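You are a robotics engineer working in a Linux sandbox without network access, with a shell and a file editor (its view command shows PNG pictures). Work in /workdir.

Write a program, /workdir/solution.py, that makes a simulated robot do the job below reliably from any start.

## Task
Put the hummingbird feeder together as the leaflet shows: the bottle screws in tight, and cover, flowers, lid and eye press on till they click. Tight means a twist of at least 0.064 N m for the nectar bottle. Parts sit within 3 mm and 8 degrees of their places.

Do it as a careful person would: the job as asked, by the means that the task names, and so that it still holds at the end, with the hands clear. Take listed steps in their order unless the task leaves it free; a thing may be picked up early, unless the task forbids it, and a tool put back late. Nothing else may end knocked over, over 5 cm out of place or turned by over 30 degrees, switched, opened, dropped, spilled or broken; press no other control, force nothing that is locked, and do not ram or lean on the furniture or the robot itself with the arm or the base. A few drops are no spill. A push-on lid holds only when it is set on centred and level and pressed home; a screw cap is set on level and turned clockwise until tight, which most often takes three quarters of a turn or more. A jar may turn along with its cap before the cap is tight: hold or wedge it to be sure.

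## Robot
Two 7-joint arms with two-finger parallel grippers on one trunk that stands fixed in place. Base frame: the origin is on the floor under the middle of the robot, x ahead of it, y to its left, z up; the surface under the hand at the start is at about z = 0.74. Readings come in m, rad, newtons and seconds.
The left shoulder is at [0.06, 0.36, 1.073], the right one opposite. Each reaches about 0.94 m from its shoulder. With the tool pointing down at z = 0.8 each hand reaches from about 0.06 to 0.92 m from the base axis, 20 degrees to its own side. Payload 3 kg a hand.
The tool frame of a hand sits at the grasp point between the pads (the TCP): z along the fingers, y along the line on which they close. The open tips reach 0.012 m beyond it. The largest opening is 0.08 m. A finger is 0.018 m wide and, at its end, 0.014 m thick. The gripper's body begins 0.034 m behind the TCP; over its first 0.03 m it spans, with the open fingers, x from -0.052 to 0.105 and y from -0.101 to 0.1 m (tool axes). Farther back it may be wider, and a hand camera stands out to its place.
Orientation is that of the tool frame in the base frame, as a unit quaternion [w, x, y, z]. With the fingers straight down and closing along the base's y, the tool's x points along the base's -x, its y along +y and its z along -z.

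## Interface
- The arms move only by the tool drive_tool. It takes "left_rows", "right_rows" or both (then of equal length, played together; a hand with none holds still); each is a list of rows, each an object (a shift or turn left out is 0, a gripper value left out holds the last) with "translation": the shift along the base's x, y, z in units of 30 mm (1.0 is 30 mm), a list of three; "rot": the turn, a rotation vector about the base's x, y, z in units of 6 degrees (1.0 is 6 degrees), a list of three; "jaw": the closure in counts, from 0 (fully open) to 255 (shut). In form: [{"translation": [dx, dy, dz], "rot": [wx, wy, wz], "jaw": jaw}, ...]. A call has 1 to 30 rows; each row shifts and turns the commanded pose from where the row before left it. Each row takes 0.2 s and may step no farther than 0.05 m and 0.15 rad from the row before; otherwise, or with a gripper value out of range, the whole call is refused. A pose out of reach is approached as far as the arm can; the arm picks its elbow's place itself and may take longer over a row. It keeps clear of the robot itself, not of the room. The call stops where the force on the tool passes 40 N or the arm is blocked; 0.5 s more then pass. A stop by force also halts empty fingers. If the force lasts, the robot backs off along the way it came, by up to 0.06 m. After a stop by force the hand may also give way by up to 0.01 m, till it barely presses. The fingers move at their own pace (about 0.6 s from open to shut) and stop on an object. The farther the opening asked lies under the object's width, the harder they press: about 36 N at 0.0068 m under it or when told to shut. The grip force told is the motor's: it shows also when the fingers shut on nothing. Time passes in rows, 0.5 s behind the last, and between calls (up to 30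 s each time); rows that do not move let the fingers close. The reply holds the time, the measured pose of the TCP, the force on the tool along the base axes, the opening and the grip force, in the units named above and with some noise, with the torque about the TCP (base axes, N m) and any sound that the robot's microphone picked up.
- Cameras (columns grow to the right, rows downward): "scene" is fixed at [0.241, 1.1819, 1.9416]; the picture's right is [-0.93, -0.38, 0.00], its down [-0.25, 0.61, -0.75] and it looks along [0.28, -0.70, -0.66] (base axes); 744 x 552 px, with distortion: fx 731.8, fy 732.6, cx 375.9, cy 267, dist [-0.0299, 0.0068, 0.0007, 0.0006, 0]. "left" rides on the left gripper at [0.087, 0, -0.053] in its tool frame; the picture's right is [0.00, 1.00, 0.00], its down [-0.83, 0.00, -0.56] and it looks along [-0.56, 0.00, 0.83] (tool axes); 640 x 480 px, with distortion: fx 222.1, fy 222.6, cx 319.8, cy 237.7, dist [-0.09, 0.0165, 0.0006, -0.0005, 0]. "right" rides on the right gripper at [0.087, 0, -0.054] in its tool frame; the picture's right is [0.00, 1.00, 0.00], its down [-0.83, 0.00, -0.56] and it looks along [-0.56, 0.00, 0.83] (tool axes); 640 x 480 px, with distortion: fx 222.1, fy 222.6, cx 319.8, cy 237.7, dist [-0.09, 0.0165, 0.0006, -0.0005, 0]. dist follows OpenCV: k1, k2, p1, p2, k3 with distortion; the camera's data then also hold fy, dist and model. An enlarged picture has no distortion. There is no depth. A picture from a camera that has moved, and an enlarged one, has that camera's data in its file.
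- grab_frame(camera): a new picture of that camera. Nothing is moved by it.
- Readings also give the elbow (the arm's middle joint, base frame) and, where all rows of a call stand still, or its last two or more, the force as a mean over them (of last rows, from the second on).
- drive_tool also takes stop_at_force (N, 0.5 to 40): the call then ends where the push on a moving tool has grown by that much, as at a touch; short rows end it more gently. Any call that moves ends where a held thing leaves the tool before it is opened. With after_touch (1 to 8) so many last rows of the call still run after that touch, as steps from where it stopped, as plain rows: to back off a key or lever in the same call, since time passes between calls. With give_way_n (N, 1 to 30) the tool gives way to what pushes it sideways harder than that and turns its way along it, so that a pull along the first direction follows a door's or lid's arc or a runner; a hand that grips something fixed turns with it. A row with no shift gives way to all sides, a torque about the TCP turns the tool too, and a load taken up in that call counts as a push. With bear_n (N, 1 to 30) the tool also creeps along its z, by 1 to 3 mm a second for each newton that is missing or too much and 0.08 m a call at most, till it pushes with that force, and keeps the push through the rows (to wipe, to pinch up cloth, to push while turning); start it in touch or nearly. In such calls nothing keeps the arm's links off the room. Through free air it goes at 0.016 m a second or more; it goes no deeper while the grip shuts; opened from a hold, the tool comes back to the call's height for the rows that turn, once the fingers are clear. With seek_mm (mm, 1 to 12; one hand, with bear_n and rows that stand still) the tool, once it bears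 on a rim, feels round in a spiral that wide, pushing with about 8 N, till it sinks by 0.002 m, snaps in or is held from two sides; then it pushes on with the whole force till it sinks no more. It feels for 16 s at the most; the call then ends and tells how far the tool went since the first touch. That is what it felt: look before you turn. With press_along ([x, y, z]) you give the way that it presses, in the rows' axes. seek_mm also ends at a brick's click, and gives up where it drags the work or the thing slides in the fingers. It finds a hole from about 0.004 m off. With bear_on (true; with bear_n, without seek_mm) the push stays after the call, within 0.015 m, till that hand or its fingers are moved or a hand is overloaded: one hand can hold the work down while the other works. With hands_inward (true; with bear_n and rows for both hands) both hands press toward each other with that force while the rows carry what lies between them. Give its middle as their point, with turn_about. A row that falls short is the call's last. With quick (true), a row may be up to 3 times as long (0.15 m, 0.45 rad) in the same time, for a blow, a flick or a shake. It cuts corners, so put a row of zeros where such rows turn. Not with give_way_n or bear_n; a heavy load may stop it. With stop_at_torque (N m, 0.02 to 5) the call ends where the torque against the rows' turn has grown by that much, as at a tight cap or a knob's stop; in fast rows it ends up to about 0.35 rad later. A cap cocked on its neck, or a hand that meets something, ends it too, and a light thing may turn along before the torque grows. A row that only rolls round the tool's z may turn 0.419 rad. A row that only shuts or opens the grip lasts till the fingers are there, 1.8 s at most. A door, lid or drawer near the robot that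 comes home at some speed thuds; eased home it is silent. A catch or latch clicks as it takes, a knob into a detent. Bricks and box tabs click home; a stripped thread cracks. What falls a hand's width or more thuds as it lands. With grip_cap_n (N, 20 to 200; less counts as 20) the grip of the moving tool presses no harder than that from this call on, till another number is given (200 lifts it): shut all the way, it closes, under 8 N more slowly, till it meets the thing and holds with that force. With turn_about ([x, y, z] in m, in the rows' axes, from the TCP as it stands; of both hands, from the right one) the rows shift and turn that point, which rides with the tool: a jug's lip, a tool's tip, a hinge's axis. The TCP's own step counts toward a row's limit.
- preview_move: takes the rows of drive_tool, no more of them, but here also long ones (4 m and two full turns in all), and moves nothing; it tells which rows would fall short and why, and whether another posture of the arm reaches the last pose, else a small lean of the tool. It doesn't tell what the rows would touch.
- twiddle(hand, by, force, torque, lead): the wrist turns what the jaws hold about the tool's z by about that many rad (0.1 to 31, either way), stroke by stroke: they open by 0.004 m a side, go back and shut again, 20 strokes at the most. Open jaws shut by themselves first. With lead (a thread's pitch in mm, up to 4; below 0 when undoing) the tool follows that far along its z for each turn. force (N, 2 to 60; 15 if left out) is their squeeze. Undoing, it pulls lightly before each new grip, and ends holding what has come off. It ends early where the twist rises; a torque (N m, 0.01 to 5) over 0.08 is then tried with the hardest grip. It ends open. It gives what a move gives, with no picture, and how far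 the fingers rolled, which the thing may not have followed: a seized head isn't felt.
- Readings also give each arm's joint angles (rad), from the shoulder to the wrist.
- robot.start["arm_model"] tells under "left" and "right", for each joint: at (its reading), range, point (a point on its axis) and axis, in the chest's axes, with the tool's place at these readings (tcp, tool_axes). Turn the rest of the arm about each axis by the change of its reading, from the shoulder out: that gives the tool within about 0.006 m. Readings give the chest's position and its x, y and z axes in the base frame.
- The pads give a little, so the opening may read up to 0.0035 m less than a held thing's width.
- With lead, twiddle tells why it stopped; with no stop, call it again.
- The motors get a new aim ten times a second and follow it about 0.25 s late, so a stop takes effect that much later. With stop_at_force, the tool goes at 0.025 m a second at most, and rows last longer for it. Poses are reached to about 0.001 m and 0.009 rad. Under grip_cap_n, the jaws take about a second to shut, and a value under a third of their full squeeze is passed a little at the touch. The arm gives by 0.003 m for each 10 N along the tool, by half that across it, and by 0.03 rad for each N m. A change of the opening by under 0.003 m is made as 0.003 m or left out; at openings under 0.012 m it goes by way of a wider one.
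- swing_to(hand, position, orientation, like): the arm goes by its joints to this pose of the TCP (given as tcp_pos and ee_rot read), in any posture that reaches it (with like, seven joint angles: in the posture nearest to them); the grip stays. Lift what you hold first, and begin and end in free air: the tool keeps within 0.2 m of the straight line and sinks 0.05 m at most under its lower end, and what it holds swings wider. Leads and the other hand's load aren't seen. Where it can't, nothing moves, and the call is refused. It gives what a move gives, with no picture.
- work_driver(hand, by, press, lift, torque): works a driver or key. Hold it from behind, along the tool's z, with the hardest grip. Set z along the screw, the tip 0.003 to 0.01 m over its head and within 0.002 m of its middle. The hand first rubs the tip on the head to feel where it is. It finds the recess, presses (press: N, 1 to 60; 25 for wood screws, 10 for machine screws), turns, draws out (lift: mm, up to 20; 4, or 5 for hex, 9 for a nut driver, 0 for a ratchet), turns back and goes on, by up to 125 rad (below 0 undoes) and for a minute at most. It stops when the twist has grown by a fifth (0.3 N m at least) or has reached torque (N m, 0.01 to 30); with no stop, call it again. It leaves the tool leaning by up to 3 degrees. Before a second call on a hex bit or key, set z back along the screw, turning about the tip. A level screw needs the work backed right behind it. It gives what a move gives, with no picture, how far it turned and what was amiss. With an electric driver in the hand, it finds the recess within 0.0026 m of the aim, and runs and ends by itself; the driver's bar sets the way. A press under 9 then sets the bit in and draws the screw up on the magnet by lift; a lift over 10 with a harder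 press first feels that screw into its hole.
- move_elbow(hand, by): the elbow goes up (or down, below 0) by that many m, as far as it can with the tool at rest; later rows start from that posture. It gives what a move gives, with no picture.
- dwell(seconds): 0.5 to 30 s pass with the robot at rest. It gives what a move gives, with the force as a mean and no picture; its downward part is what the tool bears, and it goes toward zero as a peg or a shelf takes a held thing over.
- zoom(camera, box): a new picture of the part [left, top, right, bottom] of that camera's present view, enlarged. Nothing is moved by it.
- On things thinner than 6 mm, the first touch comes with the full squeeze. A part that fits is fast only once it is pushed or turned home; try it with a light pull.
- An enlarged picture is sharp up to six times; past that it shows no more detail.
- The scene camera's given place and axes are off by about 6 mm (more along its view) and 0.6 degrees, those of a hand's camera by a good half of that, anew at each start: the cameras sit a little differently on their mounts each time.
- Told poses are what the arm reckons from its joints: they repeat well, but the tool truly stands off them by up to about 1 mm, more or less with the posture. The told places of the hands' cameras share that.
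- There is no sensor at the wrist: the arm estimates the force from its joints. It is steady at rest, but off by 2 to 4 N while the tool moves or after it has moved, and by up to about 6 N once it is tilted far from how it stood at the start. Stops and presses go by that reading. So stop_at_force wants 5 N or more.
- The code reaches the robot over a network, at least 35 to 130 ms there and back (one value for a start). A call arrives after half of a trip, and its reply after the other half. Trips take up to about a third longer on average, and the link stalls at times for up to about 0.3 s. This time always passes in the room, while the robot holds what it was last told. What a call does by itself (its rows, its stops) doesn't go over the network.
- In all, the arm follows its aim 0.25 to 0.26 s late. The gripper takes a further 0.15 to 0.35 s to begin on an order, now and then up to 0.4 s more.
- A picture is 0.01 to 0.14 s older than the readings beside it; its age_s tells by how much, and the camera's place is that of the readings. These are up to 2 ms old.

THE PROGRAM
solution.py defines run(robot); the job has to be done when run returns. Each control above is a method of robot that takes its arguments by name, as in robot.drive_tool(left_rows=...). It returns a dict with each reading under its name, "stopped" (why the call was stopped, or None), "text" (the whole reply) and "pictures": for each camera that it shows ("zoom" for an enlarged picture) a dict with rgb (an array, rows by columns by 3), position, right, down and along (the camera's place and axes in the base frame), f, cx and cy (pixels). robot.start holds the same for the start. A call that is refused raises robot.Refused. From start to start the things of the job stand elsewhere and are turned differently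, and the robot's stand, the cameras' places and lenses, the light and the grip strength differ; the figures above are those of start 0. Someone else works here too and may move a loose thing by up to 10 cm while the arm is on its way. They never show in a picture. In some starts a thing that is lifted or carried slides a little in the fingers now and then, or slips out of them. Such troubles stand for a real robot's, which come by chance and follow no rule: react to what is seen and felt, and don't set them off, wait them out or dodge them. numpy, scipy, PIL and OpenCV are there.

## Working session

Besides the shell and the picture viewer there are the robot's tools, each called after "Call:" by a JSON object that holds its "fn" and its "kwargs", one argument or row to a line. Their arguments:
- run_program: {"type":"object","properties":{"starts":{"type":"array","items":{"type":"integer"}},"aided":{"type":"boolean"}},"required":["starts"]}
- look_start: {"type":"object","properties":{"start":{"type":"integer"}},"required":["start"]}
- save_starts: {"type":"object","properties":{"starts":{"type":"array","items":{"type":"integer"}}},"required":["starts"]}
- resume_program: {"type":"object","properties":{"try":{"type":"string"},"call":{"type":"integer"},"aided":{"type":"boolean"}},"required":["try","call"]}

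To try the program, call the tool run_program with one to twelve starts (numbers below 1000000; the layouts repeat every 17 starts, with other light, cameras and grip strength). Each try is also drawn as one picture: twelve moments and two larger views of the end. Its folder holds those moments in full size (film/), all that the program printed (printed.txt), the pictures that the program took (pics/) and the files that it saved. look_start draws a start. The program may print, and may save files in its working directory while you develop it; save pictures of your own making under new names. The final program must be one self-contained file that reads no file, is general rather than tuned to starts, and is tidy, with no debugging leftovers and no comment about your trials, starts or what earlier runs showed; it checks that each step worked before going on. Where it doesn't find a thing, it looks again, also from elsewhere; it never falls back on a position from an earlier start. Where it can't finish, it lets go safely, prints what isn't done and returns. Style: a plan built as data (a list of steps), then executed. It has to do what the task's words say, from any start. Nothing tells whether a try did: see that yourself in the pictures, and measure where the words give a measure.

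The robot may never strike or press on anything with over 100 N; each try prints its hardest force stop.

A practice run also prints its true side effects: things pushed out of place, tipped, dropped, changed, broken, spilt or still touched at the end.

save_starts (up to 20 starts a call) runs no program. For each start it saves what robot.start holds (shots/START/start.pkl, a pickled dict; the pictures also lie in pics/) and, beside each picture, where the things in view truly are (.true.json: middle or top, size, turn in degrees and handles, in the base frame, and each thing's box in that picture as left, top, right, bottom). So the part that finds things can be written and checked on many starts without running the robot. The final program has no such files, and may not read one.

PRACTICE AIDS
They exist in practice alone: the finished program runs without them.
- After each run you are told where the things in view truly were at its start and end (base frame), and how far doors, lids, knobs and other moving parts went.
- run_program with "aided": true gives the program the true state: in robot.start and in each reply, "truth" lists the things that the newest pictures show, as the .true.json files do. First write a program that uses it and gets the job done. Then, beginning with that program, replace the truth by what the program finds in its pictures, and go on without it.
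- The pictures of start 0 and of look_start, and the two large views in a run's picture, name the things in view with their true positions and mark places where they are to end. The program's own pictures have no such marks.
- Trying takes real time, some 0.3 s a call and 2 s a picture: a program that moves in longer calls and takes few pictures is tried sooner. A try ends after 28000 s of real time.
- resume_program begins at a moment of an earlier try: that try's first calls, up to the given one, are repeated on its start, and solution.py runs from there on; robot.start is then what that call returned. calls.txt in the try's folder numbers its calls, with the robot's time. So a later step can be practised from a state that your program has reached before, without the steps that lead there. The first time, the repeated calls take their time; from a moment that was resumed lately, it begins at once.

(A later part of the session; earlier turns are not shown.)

View /tmp/a.png

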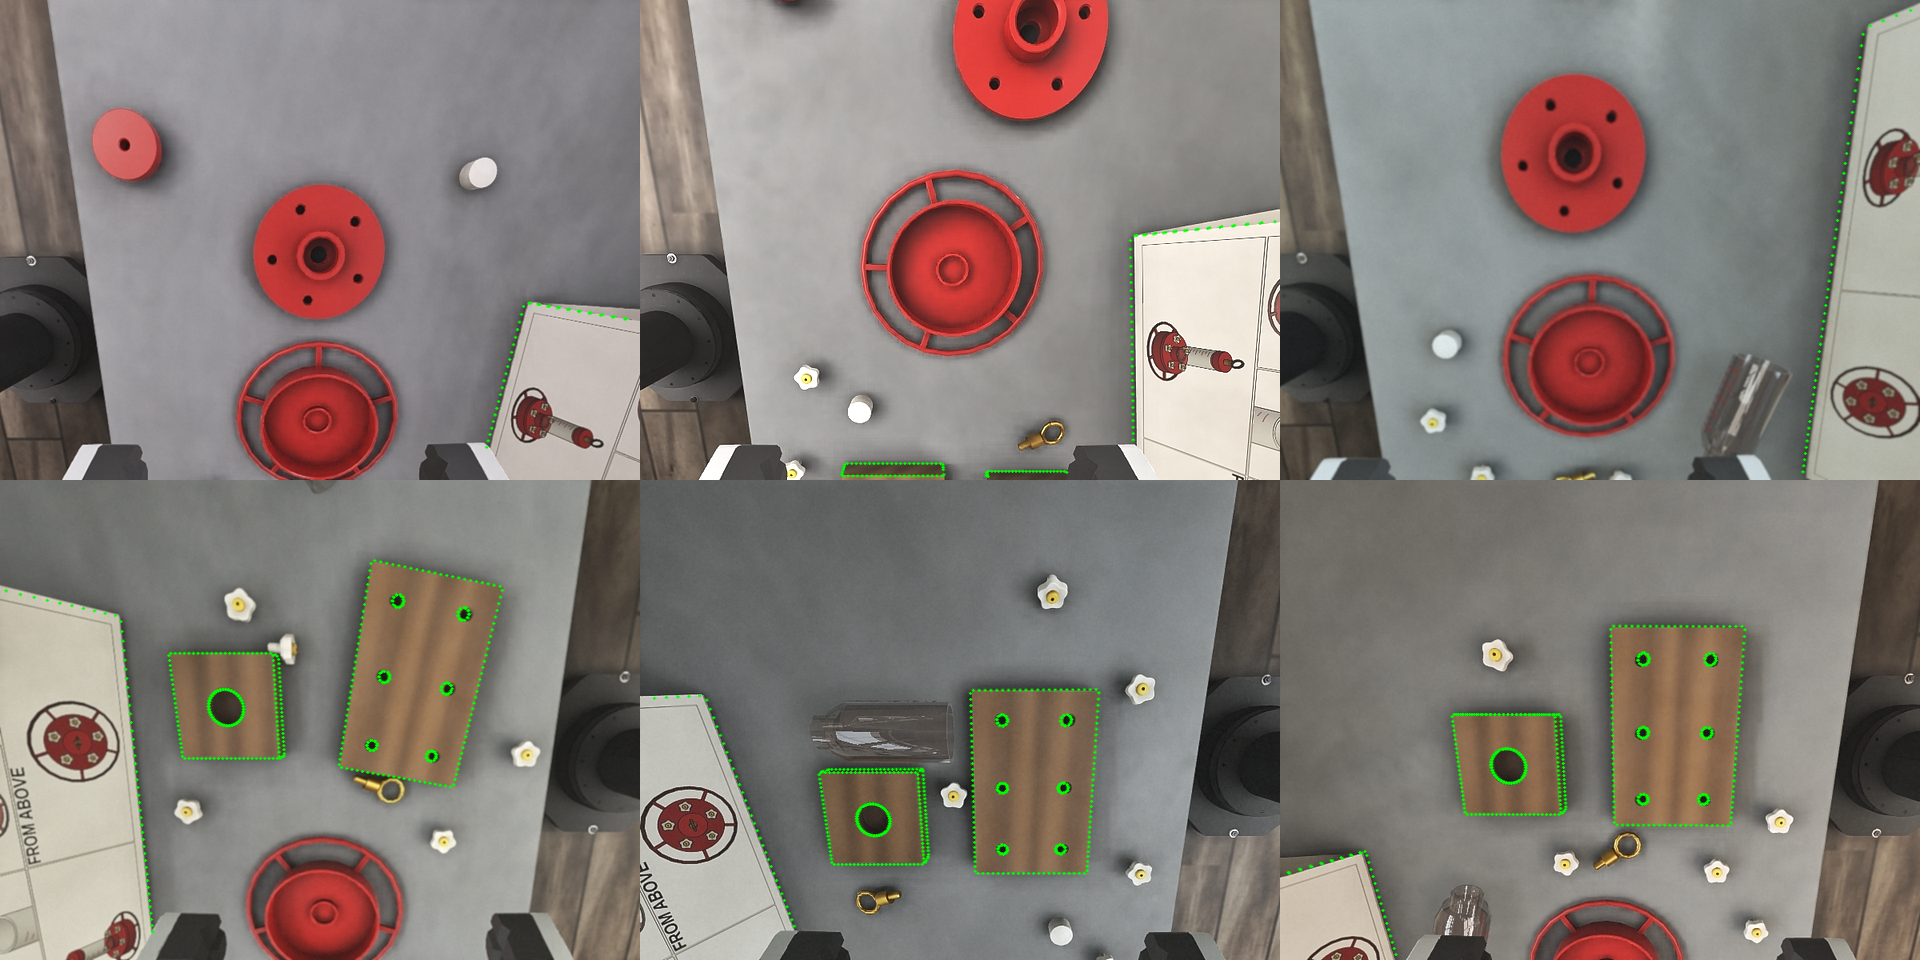

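```bash
cd /workdir/dev; wc -l *.py; cat p1_geom.py p2_parts.py
```

```text
   28 c1.py
   26 e1.py
   15 e10.py
   20 e11.py
   17 e12.py
   28 e13.py
   24 e14.py
   43 e2.py
   33 e3.py
   36 e4.py
   35 e5.py
   29 e6.py
   14 e7.py
    7 e8.py
    6 e9.py
   69 lib0.py
   22 m1.py
   19 m10.py
   19 m11.py
   34 m2.py
   17 m3.py
   18 m4.py
   24 m5.py
   49 m6.py
   56 m7.py
   74 m8.py
   29 m9.py
   80 meas.py
  207 p1_geom.py
   95 p2_parts.py
  182 p3_view.py
  104 p4_find.py
   25 sdata.py
   66 shapefit.py
 1550 total
import itertools
from dataclasses import dataclass, field

import cv2
import numpy as np
from scipy.spatial.transform import Rotation

MM = 0.001
DEG = np.pi / 180
UP = np.array([0.0, 0.0, 1.0])
EYE3 = np.eye(3)
DOWN = np.diag([-1.0, 1.0, -1.0])  # fingers down, closing along y, camera towards the robot
SIDES = ("left", "right")


class Setback(Exception):
    """A step did not work out; looking again and trying anew may help."""


# ---------------------------------------------------------------- geometry

def turn(vector):
    """Rotation matrices from rotation vectors."""
    vector = np.asarray(vector, float)
    return Rotation.from_rotvec(vector.reshape(-1, 3)).as_matrix().reshape(vector.shape + (3,))


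def about(axis, angle):
    return turn(np.multiply.outer(angle, np.asarray(axis, float)))


def frame(rotation=EYE3, place=(0.0, 0.0, 0.0)):
    """4 x 4 poses; both arguments may be stacks."""
    rotation, place = np.asarray(rotation, float), np.asarray(place, float)
    pose = np.zeros(np.broadcast_shapes(rotation.shape[:-2], place.shape[:-1]) + (4, 4))
    pose[..., :3, :3], pose[..., :3, 3], pose[..., 3, 3] = rotation, place, 1.0
    return pose


def shifted(pose, shift):
    return frame(pose[..., :3, :3], pose[..., :3, 3] + shift)


def inverse(pose):
    return np.linalg.inv(pose)


def apply(pose, points):
    return points @ np.swapaxes(pose[..., :3, :3], -1, -2) + pose[..., None, :3, 3]


def spot(pose, point):
    return pose[..., :3, :3] @ np.asarray(point, float) + pose[..., :3, 3]


def norm(vectors):
    return np.linalg.norm(vectors, axis=-1)


def unit(vectors):
    return vectors / (norm(vectors)[..., None] + 1e-12)


def dot(a, b):
    return np.sum(a * b, axis=-1)


def angle_between(a, b):
    return np.arctan2(norm(np.cross(a, b)), dot(a, b))


def wrap(angle, period=2 * np.pi):
    return (angle + period / 2) % period - period / 2


def heading(vector):
    return np.arctan2(vector[..., 1], vector[..., 0])


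def level(angle):
    """Horizontal unit vectors."""
    return np.stack([np.cos(angle), np.sin(angle), np.zeros_like(angle)], -1)


def swing(a, b):
    """The shortest rotation vector that takes direction a to direction b."""
    return unit(np.cross(a, b)) * angle_between(a, b)[..., None]


def grid(*axes):
    return np.stack(np.meshgrid(*axes, indexing="ij"), -1).reshape(-1, len(axes))


# ---------------------------------------------------------------- shapes

class Piece:
    """A profile of (radius, height) in mm, swept round the z axis of `at`.

    The profile runs with the material on its left. `lobes` gives it five petals, `marks`
    are profile points that always show as a ring; a `hole` is cut from the pieces before it
    and shows only its marks.
    """

    CELL = 0.1

    def __init__(self, profile, sides=48, at=np.eye(4), lobes=0.0, marks=(), hole=False):
        profile = np.array(profile, float)
        self.sides, self.lobes, self.hole, self.into = sides, lobes, hole, inverse(at)
        angles = np.arange(sides) * 2 * np.pi / sides
        rim = level(angles) * (1 + lobes * np.cos(5 * angles))[:, None]
        corner = apply(at, (profile[:, :1, None] * rim + profile[:, 1:, None] * UP) * MM)
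        beside = np.roll(corner, -1, 1)
        normal = unit(np.cross(beside[1:] - corner[:-1], corner[1:] - beside[:-1]) / MM ** 2)
        closed = np.allclose(profile[0], profile[-1])
        below = np.concatenate([normal[-1:] if closed else normal[:1], normal[:-1]])
        marked = np.isin(np.arange(len(normal)), marks).repeat(sides)
        self.start = np.concatenate([corner[:-1], corner[:-1]]).reshape(-1, 3)
        self.end = np.concatenate([beside[:-1], corner[1:]]).reshape(-1, 3)
        self.faces = np.stack([np.concatenate([normal, normal]).reshape(-1, 3),
                               np.concatenate([below, np.roll(normal, 1, 1)]).reshape(-1, 3)], 1)
        self.crease = dot(self.faces[:, 0], self.faces[:, 1]) < np.cos(38 * DEG)
        self.crease[:len(marked)] |= marked
        if hole:
            self.start, self.end, self.faces, self.crease = (
                edges[:len(marked)][marked] for edges in (self.start, self.end, self.faces, self.crease))
        self.floor = profile[:, 1].min() - 1
        cells = np.round((profile - [0, self.floor]) / self.CELL).astype(np.int32)
        self.section = np.zeros(cells.max(0)[::-1] + 10, np.uint8)
        cv2.fillPoly(self.section, [cells], 1)
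        self.section = (cv2.dilate if hole else cv2.erode)(self.section, np.ones((5, 5)))

    def holds(self, points):
        local = apply(self.into, points) / MM
        radius = np.hypot(local[..., 0], local[..., 1])
        if self.lobes:
            radius /= 1 + self.lobes * np.cos(5 * heading(local))
        elif self.sides < 30:
            half = np.pi / self.sides
            radius *= np.cos(heading(local) % (2 * half) - half) / np.cos(half)
        rows, columns = self.section.shape
        row = np.clip((local[..., 2] - self.floor) / self.CELL, 0, rows - 1).astype(int)
        return self.section[row, np.minimum(radius / self.CELL, columns - 1).astype(int)] > 0


class Shape:
    """Pieces joined into one body, which can tell its outline from any viewpoint."""

    def __init__(self, pieces, step, clear=False):
        self.pieces, self.clear = pieces, clear
        start, end, faces, crease = (np.concatenate([getattr(piece, name) for piece in pieces])
                                     for name in ("start", "end", "faces", "crease"))
        length = norm(end - start)
        count = np.ceil(length / (step * MM) - 1e-3).astype(int)
        self.edge = np.repeat(np.arange(len(count)), count)
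        self.share = (np.arange(len(self.edge)) - (np.cumsum(count) - count)[self.edge] + 0.5) / count[self.edge]
        self.points = start[self.edge] + self.share[:, None] * (end - start)[self.edge]
        self.tangents = unit(end - start)[self.edge]
        self.lengths = (length / np.maximum(count, 1))[self.edge]
        self.faces, self.crease = faces[self.edge], crease[self.edge]
        low, high = self.points.min(0), self.points.max(0)
        self.middle = np.array([0, 0, (low[2] + high[2]) / 2])
        self.radius = norm(self.points - self.middle).max()

    def holds(self, points):
        inside = np.zeros(points.shape[:-1], bool)
        for piece in self.pieces:
            inside = inside & ~piece.holds(points) if piece.hole else inside | piece.holds(points)
        return inside

    def hides(self, points, eye):
        """Which points are hidden from the eye by this body (all in the body's frame)."""
        hidden = np.zeros(len(points), bool)
        ray = unit(eye - points)
        nearest = dot(self.middle - points, ray)
        half = self.radius ** 2 - norm(points + ray * nearest[:, None] - self.middle) ** 2
        near = np.flatnonzero((half > 0) & (nearest > -self.radius))
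        if len(near) and not self.clear:
            enter = np.maximum(nearest[near] - np.sqrt(half[near]), 0.4 * MM)
            leave = np.maximum(nearest[near] + np.sqrt(half[near]), enter)
            depth = enter[:, None] + (leave - enter)[:, None] * np.linspace(0, 1, 40) ** 1.6
            hidden[near] = self.holds(points[near, None] + ray[near, None] * depth[..., None]).any(1)
        return hidden

    def outline(self, eye, most):
        """Indices of up to `most` evenly spread points on the edges that show, and which are silhouette."""
        ray = unit(eye - self.points)
        facing = np.einsum("nij,nj->ni", self.faces, ray) > 0
        silhouette = facing[:, 0] != facing[:, 1]
        index = np.flatnonzero(silhouette | (self.crease & (facing[:, 0] | self.clear)))
        run = np.cumsum(self.lengths[index] * norm(np.cross(self.tangents[index], ray[index])))
        index = index[np.unique(np.searchsorted(run, (np.arange(most) + 0.5) / most * run[-1]))]
        index = index[~self.hides(self.points[index], eye)]
        return index, silhouette[index]


def torus(radius, tube, sides, at):
    angles = np.linspace(0, 2 * np.pi, 13)
    return Piece(np.stack([radius + tube * np.cos(angles), tube * np.sin(angles)], 1), sides, at)


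def box(x, y, z, at=np.eye(4)):
    """A block between the given (low, high) bounds in mm."""
    stretch = np.diag([(x[1] - x[0]) / 10, (y[1] - y[0]) / 10, 1.0]) @ about(UP, 45 * DEG)
    side = 10 / np.sqrt(2)
    return Piece([(0, z[0]), (side, z[0]), (side, z[1]), (0, z[1])], 4,
                 at @ frame(stretch, np.array([np.mean(x), np.mean(y), 0]) * MM))



class Wire:
    """Straight edges that always show, with the interface of a Shape."""

    def __init__(self, edges, middle):
        share = np.linspace(0.12, 0.88, 9)[:, None]
        self.points = (edges[:, :1] + share * (edges[:, 1:] - edges[:, :1])).reshape(-1, 3)
        self.tangents, self.middle = unit(edges[:, 1] - edges[:, 0]).repeat(len(share), 0), middle

    def outline(self, eye, most):
        return np.arange(len(self.points)), np.ones(len(self.points), bool)


def open_hand_edges():
    """The edges of the wide open hand that its own camera sees, in the tool frame."""
    finger = np.reshape([
        (7.4, 40.1, 10.9, 7.4, 48.8, 11.1), (8.9, 49.5, 7.6, 9.2, 49.5, -7.5),
        (8.6, 48.1, -5.8, -8.7, 48.1, -5.8), (-8.3, 47.3, -5.6, -7.6, 39.0, -5.7),
        (-8.8, 40.3, -6.8, -8.7, 40.1, 0.5), (9.1, 54.3, 8.2, 9.3, 54.4, -7.8),
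        (9.4, 55.6, -6.0, 10.8, 65.2, -22.4), (10.8, 65.3, -22.9, 10.9, 65.2, -32.4),
        (-9.0, 48.4, -6.4, -9.9, 56.4, -20.3), (10.1, 52.2, -23.0, -7.3, 52.6, -22.8),
        (9.2, 48.3, -6.2, 10.7, 58.6, -24.1)], (-1, 2, 3))
    body = [[(15.05, y, -34.4), (15.05, y + 30, -34.4)] for y in (-45, -15, 15)]
    return np.concatenate([finger, finger * [1, -1, 1], body]) * MM


# ---------------------------------------------------------------- the things of the job

def fivefold(pose):
    return [frame(about(UP, k * 72 * DEG)) @ pose for k in range(5)]


def solid(*profile, **options):
    """A piece whose profile begins and ends on its axis."""
    return Piece([(0, profile[0][1]), *profile, (0, profile[-1][1])], **options)


def bore(radius, chamfer, top, bottom, x=0, y=0, at=np.eye(4)):
    return Piece([(radius + chamfer, top), (radius, top - chamfer), (radius, bottom), (0, bottom), (0, top)], 20,
                 at @ frame(place=(x * MM, y * MM, 0)), marks=(0, 1), hole=True)


@dataclass(eq=False)
class Kind:
    """What is known of one kind of thing; its z axis points up in the finished feeder.

    `rests` are the (tilt, spin) in degrees in which it can lie, `period` is the turn about its axis
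    after which it looks the same (0 if it is round) and `grips` are (width, low, high, off axis) in mm
    of the straight walls that the fingers may take.
    """
    name: str
    count: int
    colour: str
    shape: Shape
    rests: tuple = ((0, 0),)
    period: int = 0
    grips: tuple = ()


BASIN = Kind("basin", 1, "red", Shape([
    solid((59, 0), (60, 1), (60, 27.8), (57.1, 27.8), (57.1, 4.6), (15.1, 4.6), (15.1, 10), (12.7, 10), (12.7, 4.6),
          sides=72),
    torus(84.6, 2.4, 48, frame(place=(0, 0, 5.2 * MM))),
    *[box((59, 84), (-2.4, 2.4), (3.2, 7.2), at) for at in fivefold(np.eye(4))]], 4),
    period=72, grips=((3, 14, 27.8, 58.5),))
COVER = Kind("cover", 1, "red", Shape([
    Piece([(8, 0), (55, 0), (55, 7), (60, 7), (60, 14), (21, 14), (21, 33.1), (16.9, 33.1), (15.4, 31.6),
           (15.4, 15.5), (8, 15.5), (8, 0)], 72),
    *[bore(4.25, 1, 14, 0, 43, at=at) for at in fivefold(np.eye(4))]], 4),
    period=72, grips=((42, 15, 33, 0),))
VALVE = Kind("float valve", 1, "white", Shape([Piece([(0, 0), (11.75, 0), (11.75, 17.9), (0, 23)], 32)], 1.5),
             rests=((0, 0), (90, 0), (156.5, 0)), grips=((23.5, 0, 17.9, 0),))
FLOWER = Kind("flower", 5, "white", Shape([
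    solid((3, 0), (4, 1), (4, 13.1), (9.1, 13.1), (9.1, 15.1), sides=24),
    solid((11.28, 14.8), (11.28, 21.1), sides=60, lobes=0.11),
    solid((5.2, 21.1), (5.2, 22), (4.6, 23.4), (3.2, 24), (1.5, 24), sides=24, marks=(5,))], 1),
    rests=((0, 0), (54, 36), (90, 36), (180, 0)), period=72, grips=((23, 14.8, 21.1, 0), (8, 0, 13, 0)))
BOTTLE = Kind("bottle", 1, "clear", Shape([
    solid((14.7, 0), (14.7, 15), (21, 15), (26, 27.5), (26, 115.5), (23, 115.5), marks=(6,))], 3, clear=True),
    rests=((0, 0), (90, 0), (180, 0)), grips=((52, 28, 115.5, 0),))
LID = Kind("lid", 1, "red", Shape([
    solid((22, 0), (22, 7.5), (26.8, 7.5), (26.8, 22.2), (5.2, 22.2), (4.3, 21.3), (4.3, 8), sides=64)], 2),
    rests=((0, 0), (90, 0), (180, 0)), grips=((53.6, 7.5, 22.2, 0),))
EYE = Kind("hanging eye", 1, "gold", Shape([
    solid((2.8, 0), (4, 1.2), (4, 12), (7.5, 12), (7.5, 26.8), sides=32),
    torus(12, 2.4, 12, frame(about((0, 1, 0), 90 * DEG), (0, 0, 40.1 * MM)))], 1.2),
    rests=((100.5, 0),), period=180, grips=((15, 12, 26.8, 0),))
LONG_BOARD = Kind("long board", 1, "wood", Shape([
    box((-85, 85), (-55, 55), (0, 22)),
    *[bore(4.5, 0.5, 22, 8, x, y) for x in (-60, 0, 60) for y in (-28, 28)]], 5), period=180)
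SQUARE_BOARD = Kind("square board", 1, "wood", Shape([
    box((-45, 45), (-45, 45), (0, 22)), bore(15.5, 0.5, 22, 4)], 4), period=90)
LEAFLET = Kind("leaflet", 1, "paper", Shape([
    box((0, 4), (-210, 210), (0, 325), frame(about((0, 1, 0), 36 * DEG), (0, 0, 2 * MM)))], 8), period=360)
```

```bash
cd /workdir/dev; cat p3_view.py p4_find.py sdata.py
```

```text
# ---------------------------------------------------------------- pictures

def hand_blocks(gap):
    """The hand in its tool frame, as maps from the unit cube to each of its blocks."""
    def block(x, y, z, lean=0.0):
        size = np.diag([x[1] - x[0], y[1] - y[0], z[1] - z[0]]).astype(float)
        size[1, 2] = lean
        return frame(size * MM, np.array([x[0], y[0], z[0]]) * MM)

    half = gap / MM / 2
    finger = [block((-9, 9), (half, half + 14), (-7.5, 12)),
              block((-10, 10), (half + 16, half + 27), (-25, -7.5), lean=-10.5),
              block((-10.5, 10.5), (half + 10, half + 27), (-34, -25))]
    body = [block((-21, 21), (-102, 102), (-60, -34)), block((-29, 29), (-102, 102), (-112, -60)),
            block((-52, -29), (-17, 17), (-79, -41)), block((74, 110), (-15, 15), (-81, -46))]
    return np.array(finger + [np.diag([1.0, -1, 1, 1]) @ b for b in finger] + body)


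def behind_blocks(points, eye, blocks):
    into = inverse(blocks)
    start, ray = apply(into, points), apply(into, eye[None]) - apply(into, points)
    ray[np.abs(ray) < 1e-9] = 1e-9
    a, b = (0.02 - start) / ray, (0.98 - start) / ray
    enter, leave = np.minimum(a, b).max(-1), np.maximum(a, b).min(-1)
    return ((enter < leave) & (leave > 0) & (enter < 1)).any(0)


class View:
    """A picture with the pose of its camera; `blocks` are the parts of the hand that it may show."""

    def __init__(self, picture, pose, blocks=None):
        self.rgb, self.pose, self.blocks = picture["rgb"], pose, blocks
        self.focal = np.array([picture["f"], picture.get("fy", picture["f"])])
        self.centre = np.array([picture["cx"], picture["cy"]]) - 0.5
        self.dist = np.asarray(picture.get("dist", np.zeros(5)), float)
        self.size = np.array(self.rgb.shape[1::-1])
        self.eye = pose[:3, 3]
        self.cache = {}

    def project(self, points):
        local = (points - self.eye) @ self.pose[:3, :3]
        plane = local[..., :2] / np.maximum(local[..., 2:], 1e-4)
        if self.dist.any():
            square = np.minimum(dot(plane, plane), 6.0)[..., None]
            plane = plane * (1 + self.dist[0] * square + self.dist[1] * square ** 2)
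        return plane * self.focal + self.centre

    def shows(self, points, border=3):
        pixels = self.project(points)
        inside = ((pixels > border) & (pixels < self.size - 1 - border)).all(-1)
        if self.blocks is not None and inside.any():
            inside[inside] = ~behind_blocks(points[inside], self.eye, self.blocks)
        return inside

    def free_of(self, things):
        """A mask of the pixels that show neither the hand nor one of the things."""
        mask = np.ones(self.rgb.shape[:2], np.float32)
        corners = apply(self.blocks, grid(*[(0.0, 1.0)] * 3))
        for points in [*corners, *(thing.points for thing in things)]:
            ahead = points[(points - self.eye) @ self.pose[:3, 2] > 0.01]
            if len(ahead):
                cv2.fillConvexPoly(mask, cv2.convexHull(self.project(ahead).astype(np.int32)), 0)
        return cv2.erode(mask, np.ones((9, 9)))

    def scale(self, point):
        """Pixels per metre at a point."""
        return self.focal[0] / max((point - self.eye) @ self.pose[:3, 2], 1e-3)

    def smooth(self, blur):
        if blur not in self.cache:
            self.cache[blur] = cv2.GaussianBlur(self.rgb.astype(np.float32), (0, 0), blur)
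        return self.cache[blur]

    def edges(self, reach):
        """Edge strength times (cos, sin) of twice the edge's direction, spread over `reach` pixels."""
        key = ("edges", max(1, round(reach)))
        if key not in self.cache:
            tones = 100 * np.log(self.smooth(1.2) + 40)
            gx, gy = (cv2.Sobel(tones, cv2.CV_32F, *order) / 8 for order in ((1, 0), (0, 1)))
            power = dot(gx, gx) + dot(gy, gy)
            field_ = np.stack([dot(gx, gx) - dot(gy, gy), 2 * dot(gx, gy)], -1) / (power + 3.0 ** 2)[..., None]
            self.cache[key] = cv2.GaussianBlur(field_, (0, 0), key[1]) * np.hypot(1, key[1] / 2)
        return self.cache[key]


def sample(image, pixels):
    pixels = pixels.astype(np.float32)
    return cv2.remap(image, pixels[..., 0], pixels[..., 1], cv2.INTER_LINEAR, borderMode=cv2.BORDER_REPLICATE)


def trace(shape, pose, view, most, others=()):
    """The visible outline: indices, points, pixels, unit normals in the picture and weights."""
    index, silhouette = shape.outline(spot(inverse(pose), view.eye), most)
    points = apply(pose, shape.points[index])
    seen = view.shows(points)
    for other, place in others:
        into = inverse(place)
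        seen[seen] = ~other.hides(apply(into, points[seen]), spot(into, view.eye))
    index, points = index[seen], points[seen]
    pixels = view.project(points)
    along = unit(view.project(points + 1e-4 * shape.tangents[index] @ pose[:3, :3].T) - pixels)
    return index, points, pixels, along[:, ::-1] * [-1, 1], np.where(silhouette[seen], 1.0, 0.5)


def find_edges(view, pixels, normals, reach):
    """Along each normal, the offset of the best edge within `reach` pixels and how sure it is."""
    steps = np.arange(-np.ceil(reach) - 2, np.ceil(reach) + 2.1, 0.5)
    colours = sample(view.smooth(0.9), pixels[:, None] + steps[:, None] * normals[:, None])
    tones = 100 * colours / (colours.mean(1, keepdims=True) + 40)
    slope, steps = norm(tones[:, 2:] - tones[:, :-2]), steps[2:-2]
    before, here, after = slope[:, :-2], slope[:, 1:-1], slope[:, 2:]
    sure = np.where((here >= before) & (here > after), here ** 2 / (here ** 2 + 4.0 ** 2), 0)
    best = (sure * np.exp(-0.5 * (steps / reach) ** 2)).argmax(1)
    before, here, after, sure = (a[np.arange(len(best)), best] for a in (before, here, after, sure))
    return steps[best] + 0.25 * (before - after) / np.minimum(before - 2 * here + after, -1e-6), sure


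@dataclass
class Match:
    """A shape fitted to pictures; `support` is the share of its outline that lies on edges."""
    pose: np.ndarray
    support: float
    seen: int = 0


def refine(shape, pose, views, slack, reaches=(1.5, 1.0, 0.6, 0.4, 0.3), axes=EYE3, others=(), most=320):
    """Pull a shape's outline onto the edges of the views.

    `slack` is how far it may shift (mm) along and turn (degrees) about the `axes`; `reaches` is how
    far, in mm, edges are looked for in each round.
    """
    stiff = np.diag(1 / (np.array(slack, float) * np.repeat([MM, DEG], 3)) ** 2)
    first, moved = pose, np.zeros(6)
    pivot = spot(first, shape.middle)
    for reach in reaches:
        rows, misses, weights, widths = [], [], [], []
        for view in views:
            _, points, pixels, normals, weight = trace(shape, pose, view, most, others)
            if len(points) < 6:
                continue
            width = max(reach * MM * view.scale(points.mean(0)), 2.0)
            miss, sure = find_edges(view, pixels, normals, width)
            pull = np.stack([dot(view.project(points + 1e-4 * axis) - pixels, normals) for axis in EYE3], 1) / 1e-4
            arm = points - spot(pose, shape.middle)
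            rows.append(np.hstack([pull @ axes, np.cross(arm, pull) @ axes]))
            misses.append(miss), weights.append(weight * sure), widths.append(np.full(len(miss), width / 3))
        if not rows:
            return Match(first, 0.0)
        rows, misses, weights, widths = map(np.concatenate, (rows, misses, weights, widths))
        step = np.zeros(6)
        for narrowing in (2.0, 1.4, 1.0, 1.0):
            trust = 0.3 * weights / ((widths * narrowing) ** 2 + (misses - rows @ step) ** 2)
            step = np.linalg.solve((rows.T * trust) @ rows + stiff, (rows.T * trust) @ misses - stiff @ moved)
        moved = moved + step
        spin = turn(axes @ moved[3:])
        pose = frame(spin @ first[:3, :3], spin @ (first[:3, 3] - pivot) + pivot + axes @ moved[:3])
    hits = total = seen = 0
    for view in views:
        _, points, pixels, normals, weight = trace(shape, pose, view, most, others)
        if len(points) >= 6:
            width = max(0.3 * MM * view.scale(points.mean(0)), 1.3)
            miss, sure = find_edges(view, pixels, normals, width)
            hits += weight @ (sure * np.exp(-0.5 * (miss / width) ** 4))
            total, seen = total + weight.sum(), seen + len(points)
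    return Match(pose, hits / max(total, 20), seen)


def scan(shape, poses, shifts, views, grain, others=(), keep=4):
    """The best few of the given poses, each moved by the shift that lays its outline best on edges."""
    found = []
    for pose in poses:
        score, total = np.zeros(len(shifts)), 0.0
        for view in views:
            _, points, _, normals, weight = trace(shape, pose, view, 130, others)
            if len(points) >= 6:
                edges = view.edges(0.5 * grain * view.scale(points[0]))
                doubled = np.stack([normals[:, 0] ** 2 - normals[:, 1] ** 2, 2 * normals[:, 0] * normals[:, 1]], 1)
                score += np.minimum(dot(sample(edges, view.project(points + shifts[:, None])), doubled), 1) @ weight
                total += weight.sum()
        found.append((score.max() / (total + 8), shifted(pose, shifts[score.argmax()])))
    return [pose for _, pose in sorted(found, key=lambda pair: -pair[0])[:keep]]


# ---------------------------------------------------------------- finding things

@dataclass(eq=False)
class Thing:
    kind: Kind
    pose: np.ndarray
    support: float = 0.0

    @property
    def middle(self):
        return spot(self.pose, self.kind.shape.middle)

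    @property
    def tilt(self):
        return angle_between(self.pose[:3, 2], UP)

    @property
    def points(self):
        return apply(self.pose, self.kind.shape.points)


def resting(shape, rotation, place):
    """The pose with this rotation that has its middle over `place` and its lowest point at that height."""
    pose = frame(rotation, place - rotation @ shape.middle * [1, 1, 0])
    return shifted(pose, -UP * (shape.points @ rotation[2]).min())


def rest_poses(kind, place):
    """The ways in which a thing can lie at a place, close enough to each other for a fit to begin."""
    step = min(15, 6 * MM / kind.shape.radius / DEG)
    for tilt, spin in kind.rests:
        span = kind.period if tilt % 180 == 0 else 360
        for angle in np.linspace(0, span, max(1, round(span / step)), endpoint=False):
            yield resting(kind.shape, about(UP, angle * DEG) @ about((0, 1, 0), tilt * DEG) @ about(UP, spin * DEG),
                          place)


def best_views(views, shape, place, most=3):
    """Of each viewpoint the picture that shows most of a thing, best first."""
    ring = place + min(shape.radius, 0.06) * level(np.arange(8) * np.pi / 4)
    worth = {view: view.shows(ring).mean() ** 3 * view.focal[0] / norm(view.eye - place) ** 2 for view in views}
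    chosen = []
    for view in sorted(views, key=worth.get, reverse=True):
        if worth[view] > 0.15 * max(worth.values()) and all(norm(view.eye - v.eye) > 0.02 for v in chosen):
            chosen.append(view)
    return chosen[:most]


def locate(kind, poses, views, spread, others=(), rise=0.0):
    """Fit a thing that lies within `spread` of one of the poses, or up to `rise` above it."""
    shape = kind.shape
    grain = np.clip(shape.radius / 14, 1.2 * MM, 5 * MM)
    steps = np.linspace(-spread, spread, 2 * round(spread / grain) + 1)
    shifts = grid(steps, steps, np.arange(0, rise + 1e-6, 1.5 * grain))
    lean = 6.0 if len(kind.rests) > 1 or kind.rests[0][0] else 0.3
    reaches = [max(grain / MM * share, 0.3) for share in (1.3, 0.9, 0.6, 0.35, 0.2)]
    matches = [refine(shape, pose, views, (5, 5, 1.5, lean, lean, 10), reaches, others=others)
               for pose in scan(shape, poses, shifts, views, grain, others)]
    best = max(matches, key=lambda match: match.support)
    return Thing(kind, best.pose, best.support)


def colour_cue(colour, view, points):
    """How much the points of a grid over the table look like a thing of this colour."""
    pixels = view.project(points)
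    if colour == "clear":
        return norm(sample(view.edges(2), pixels))
    tones = sample(view.smooth(0.9), pixels) + 8
    table = (points[..., 0] > 0.58) & (points[..., 0] < 0.9) & (pixels > 0).all(-1) & (pixels < view.size).all(-1)
    r, g, b = np.moveaxis(tones / np.median(tones[table] if table.any() else tones, axis=0), -1, 0)
    red, warm = (r - g) / (r + g), (g - b) / (g + b)
    if colour == "red":
        return np.clip((red - 0.14) / 0.08, 0, 1)
    if colour == "gold":
        return np.clip((warm - 0.16) / 0.1, 0, 1)
    if colour == "wood":
        return np.clip((np.minimum(warm, red + 0.03) - 0.03) / 0.04, 0, 1) * (warm < 0.2)
    return np.log(g)


def likely_places(kind, views, table, known):
    """Places on the table whose colour stands out as this kind of thing would, best first."""
    cell = 2.5 * MM
    xs, ys = np.arange(0.46, 1.0, cell), np.arange(-0.66, 0.7, cell)
    points = grid(xs, ys, [table + 0.016]).reshape(len(xs), len(ys), 3)
    size = 0.4 * min(kind.shape.radius, 0.075) / cell
    total, weight = np.zeros(points.shape[:2]), np.full(points.shape[:2], 1e-3)
    for view in views:
        pixels = view.project(points)
        free = view.free_of(known if kind.colour == "clear" else [t for t in known if t.kind is LEAFLET])
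        inside = ((pixels > 0) & (pixels < view.size - 1)).all(-1)
        seen = sample(free, pixels) * inside
        cue = colour_cue(kind.colour, view, points)
        if kind.colour == "white":
            cue = cue - cv2.GaussianBlur(cue * seen, (0, 0), 2.5 * size) / (
                cv2.GaussianBlur(seen, (0, 0), 2.5 * size) + 1e-6)
        total += cue * seen
        weight += inside
    fine, coarse = (cv2.GaussianBlur(total / weight, (0, 0), size * factor) for factor in (1, 2))
    score = fine - 0.6 * coarse
    peaks = np.argwhere((score >= cv2.dilate(score, np.ones((2 * round(size) + 1,) * 2))) & (score > 0.02))
    return [points[i, j] for i, j in sorted(peaks, key=lambda peak: -score[tuple(peak)])]
import glob,pickle,json
SRUNS={int(r.split('start')[-1]):r for r in glob.glob('/workdir/runs/01[789]_start*')}
def quat2R(q): return Rotation.from_quat([q[1],q[2],q[3],q[0]]).as_matrix()
def campose(p):
    R=np.array([p['right'],p['down'],p['along']]).T; u,_,vt=np.linalg.svd(R); return frame(u@vt,p['position'])
def load(s,tags=None):
    D=[d for d in pickle.load(open(SRUNS[s]+'/data.pkl','rb')) if tags is None or d['tag'] in tags]
    for d in D:
        d['pic']['rgb']=cv2.imdecode(np.frombuffer(d['pic'].pop('jpg'),np.uint8),1)
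        d['tool']=frame(quat2R(d['rot']),d['tcp'])
    return D
def truths(s):
    o={}
    for d in pickle.load(open(SRUNS[s]+'/data.pkl','rb')):
        for t in d['truth'] or []: o[(t['name'],tuple(t['centre']))]=t
    return list(o.values())
def montage(ims,cols,w,out='/tmp/a.png'):
    ims=[cv2.resize(im,(w,w*ims[0].shape[0]//ims[0].shape[1]),interpolation=cv2.INTER_AREA) for im in ims]
    while len(ims)%cols: ims.append(ims[0]*0)
    cv2.imwrite(out,np.vstack([np.hstack(ims[i:i+cols]) for i in range(0,len(ims),cols)])[...,::-1])
def sviews(s,tags=('wide','tile')):
    CAL=pickle.load(open('/workdir/dev/scal.pkl','rb')); V=[]
    for d in load(s,tags):
        v=View(d['pic'],d['tool']@CAL[s,d['hand']],d['tool']@hand_blocks(0.08)[:7]); v.tag=d['tag']; V.append(v)
    return V
```

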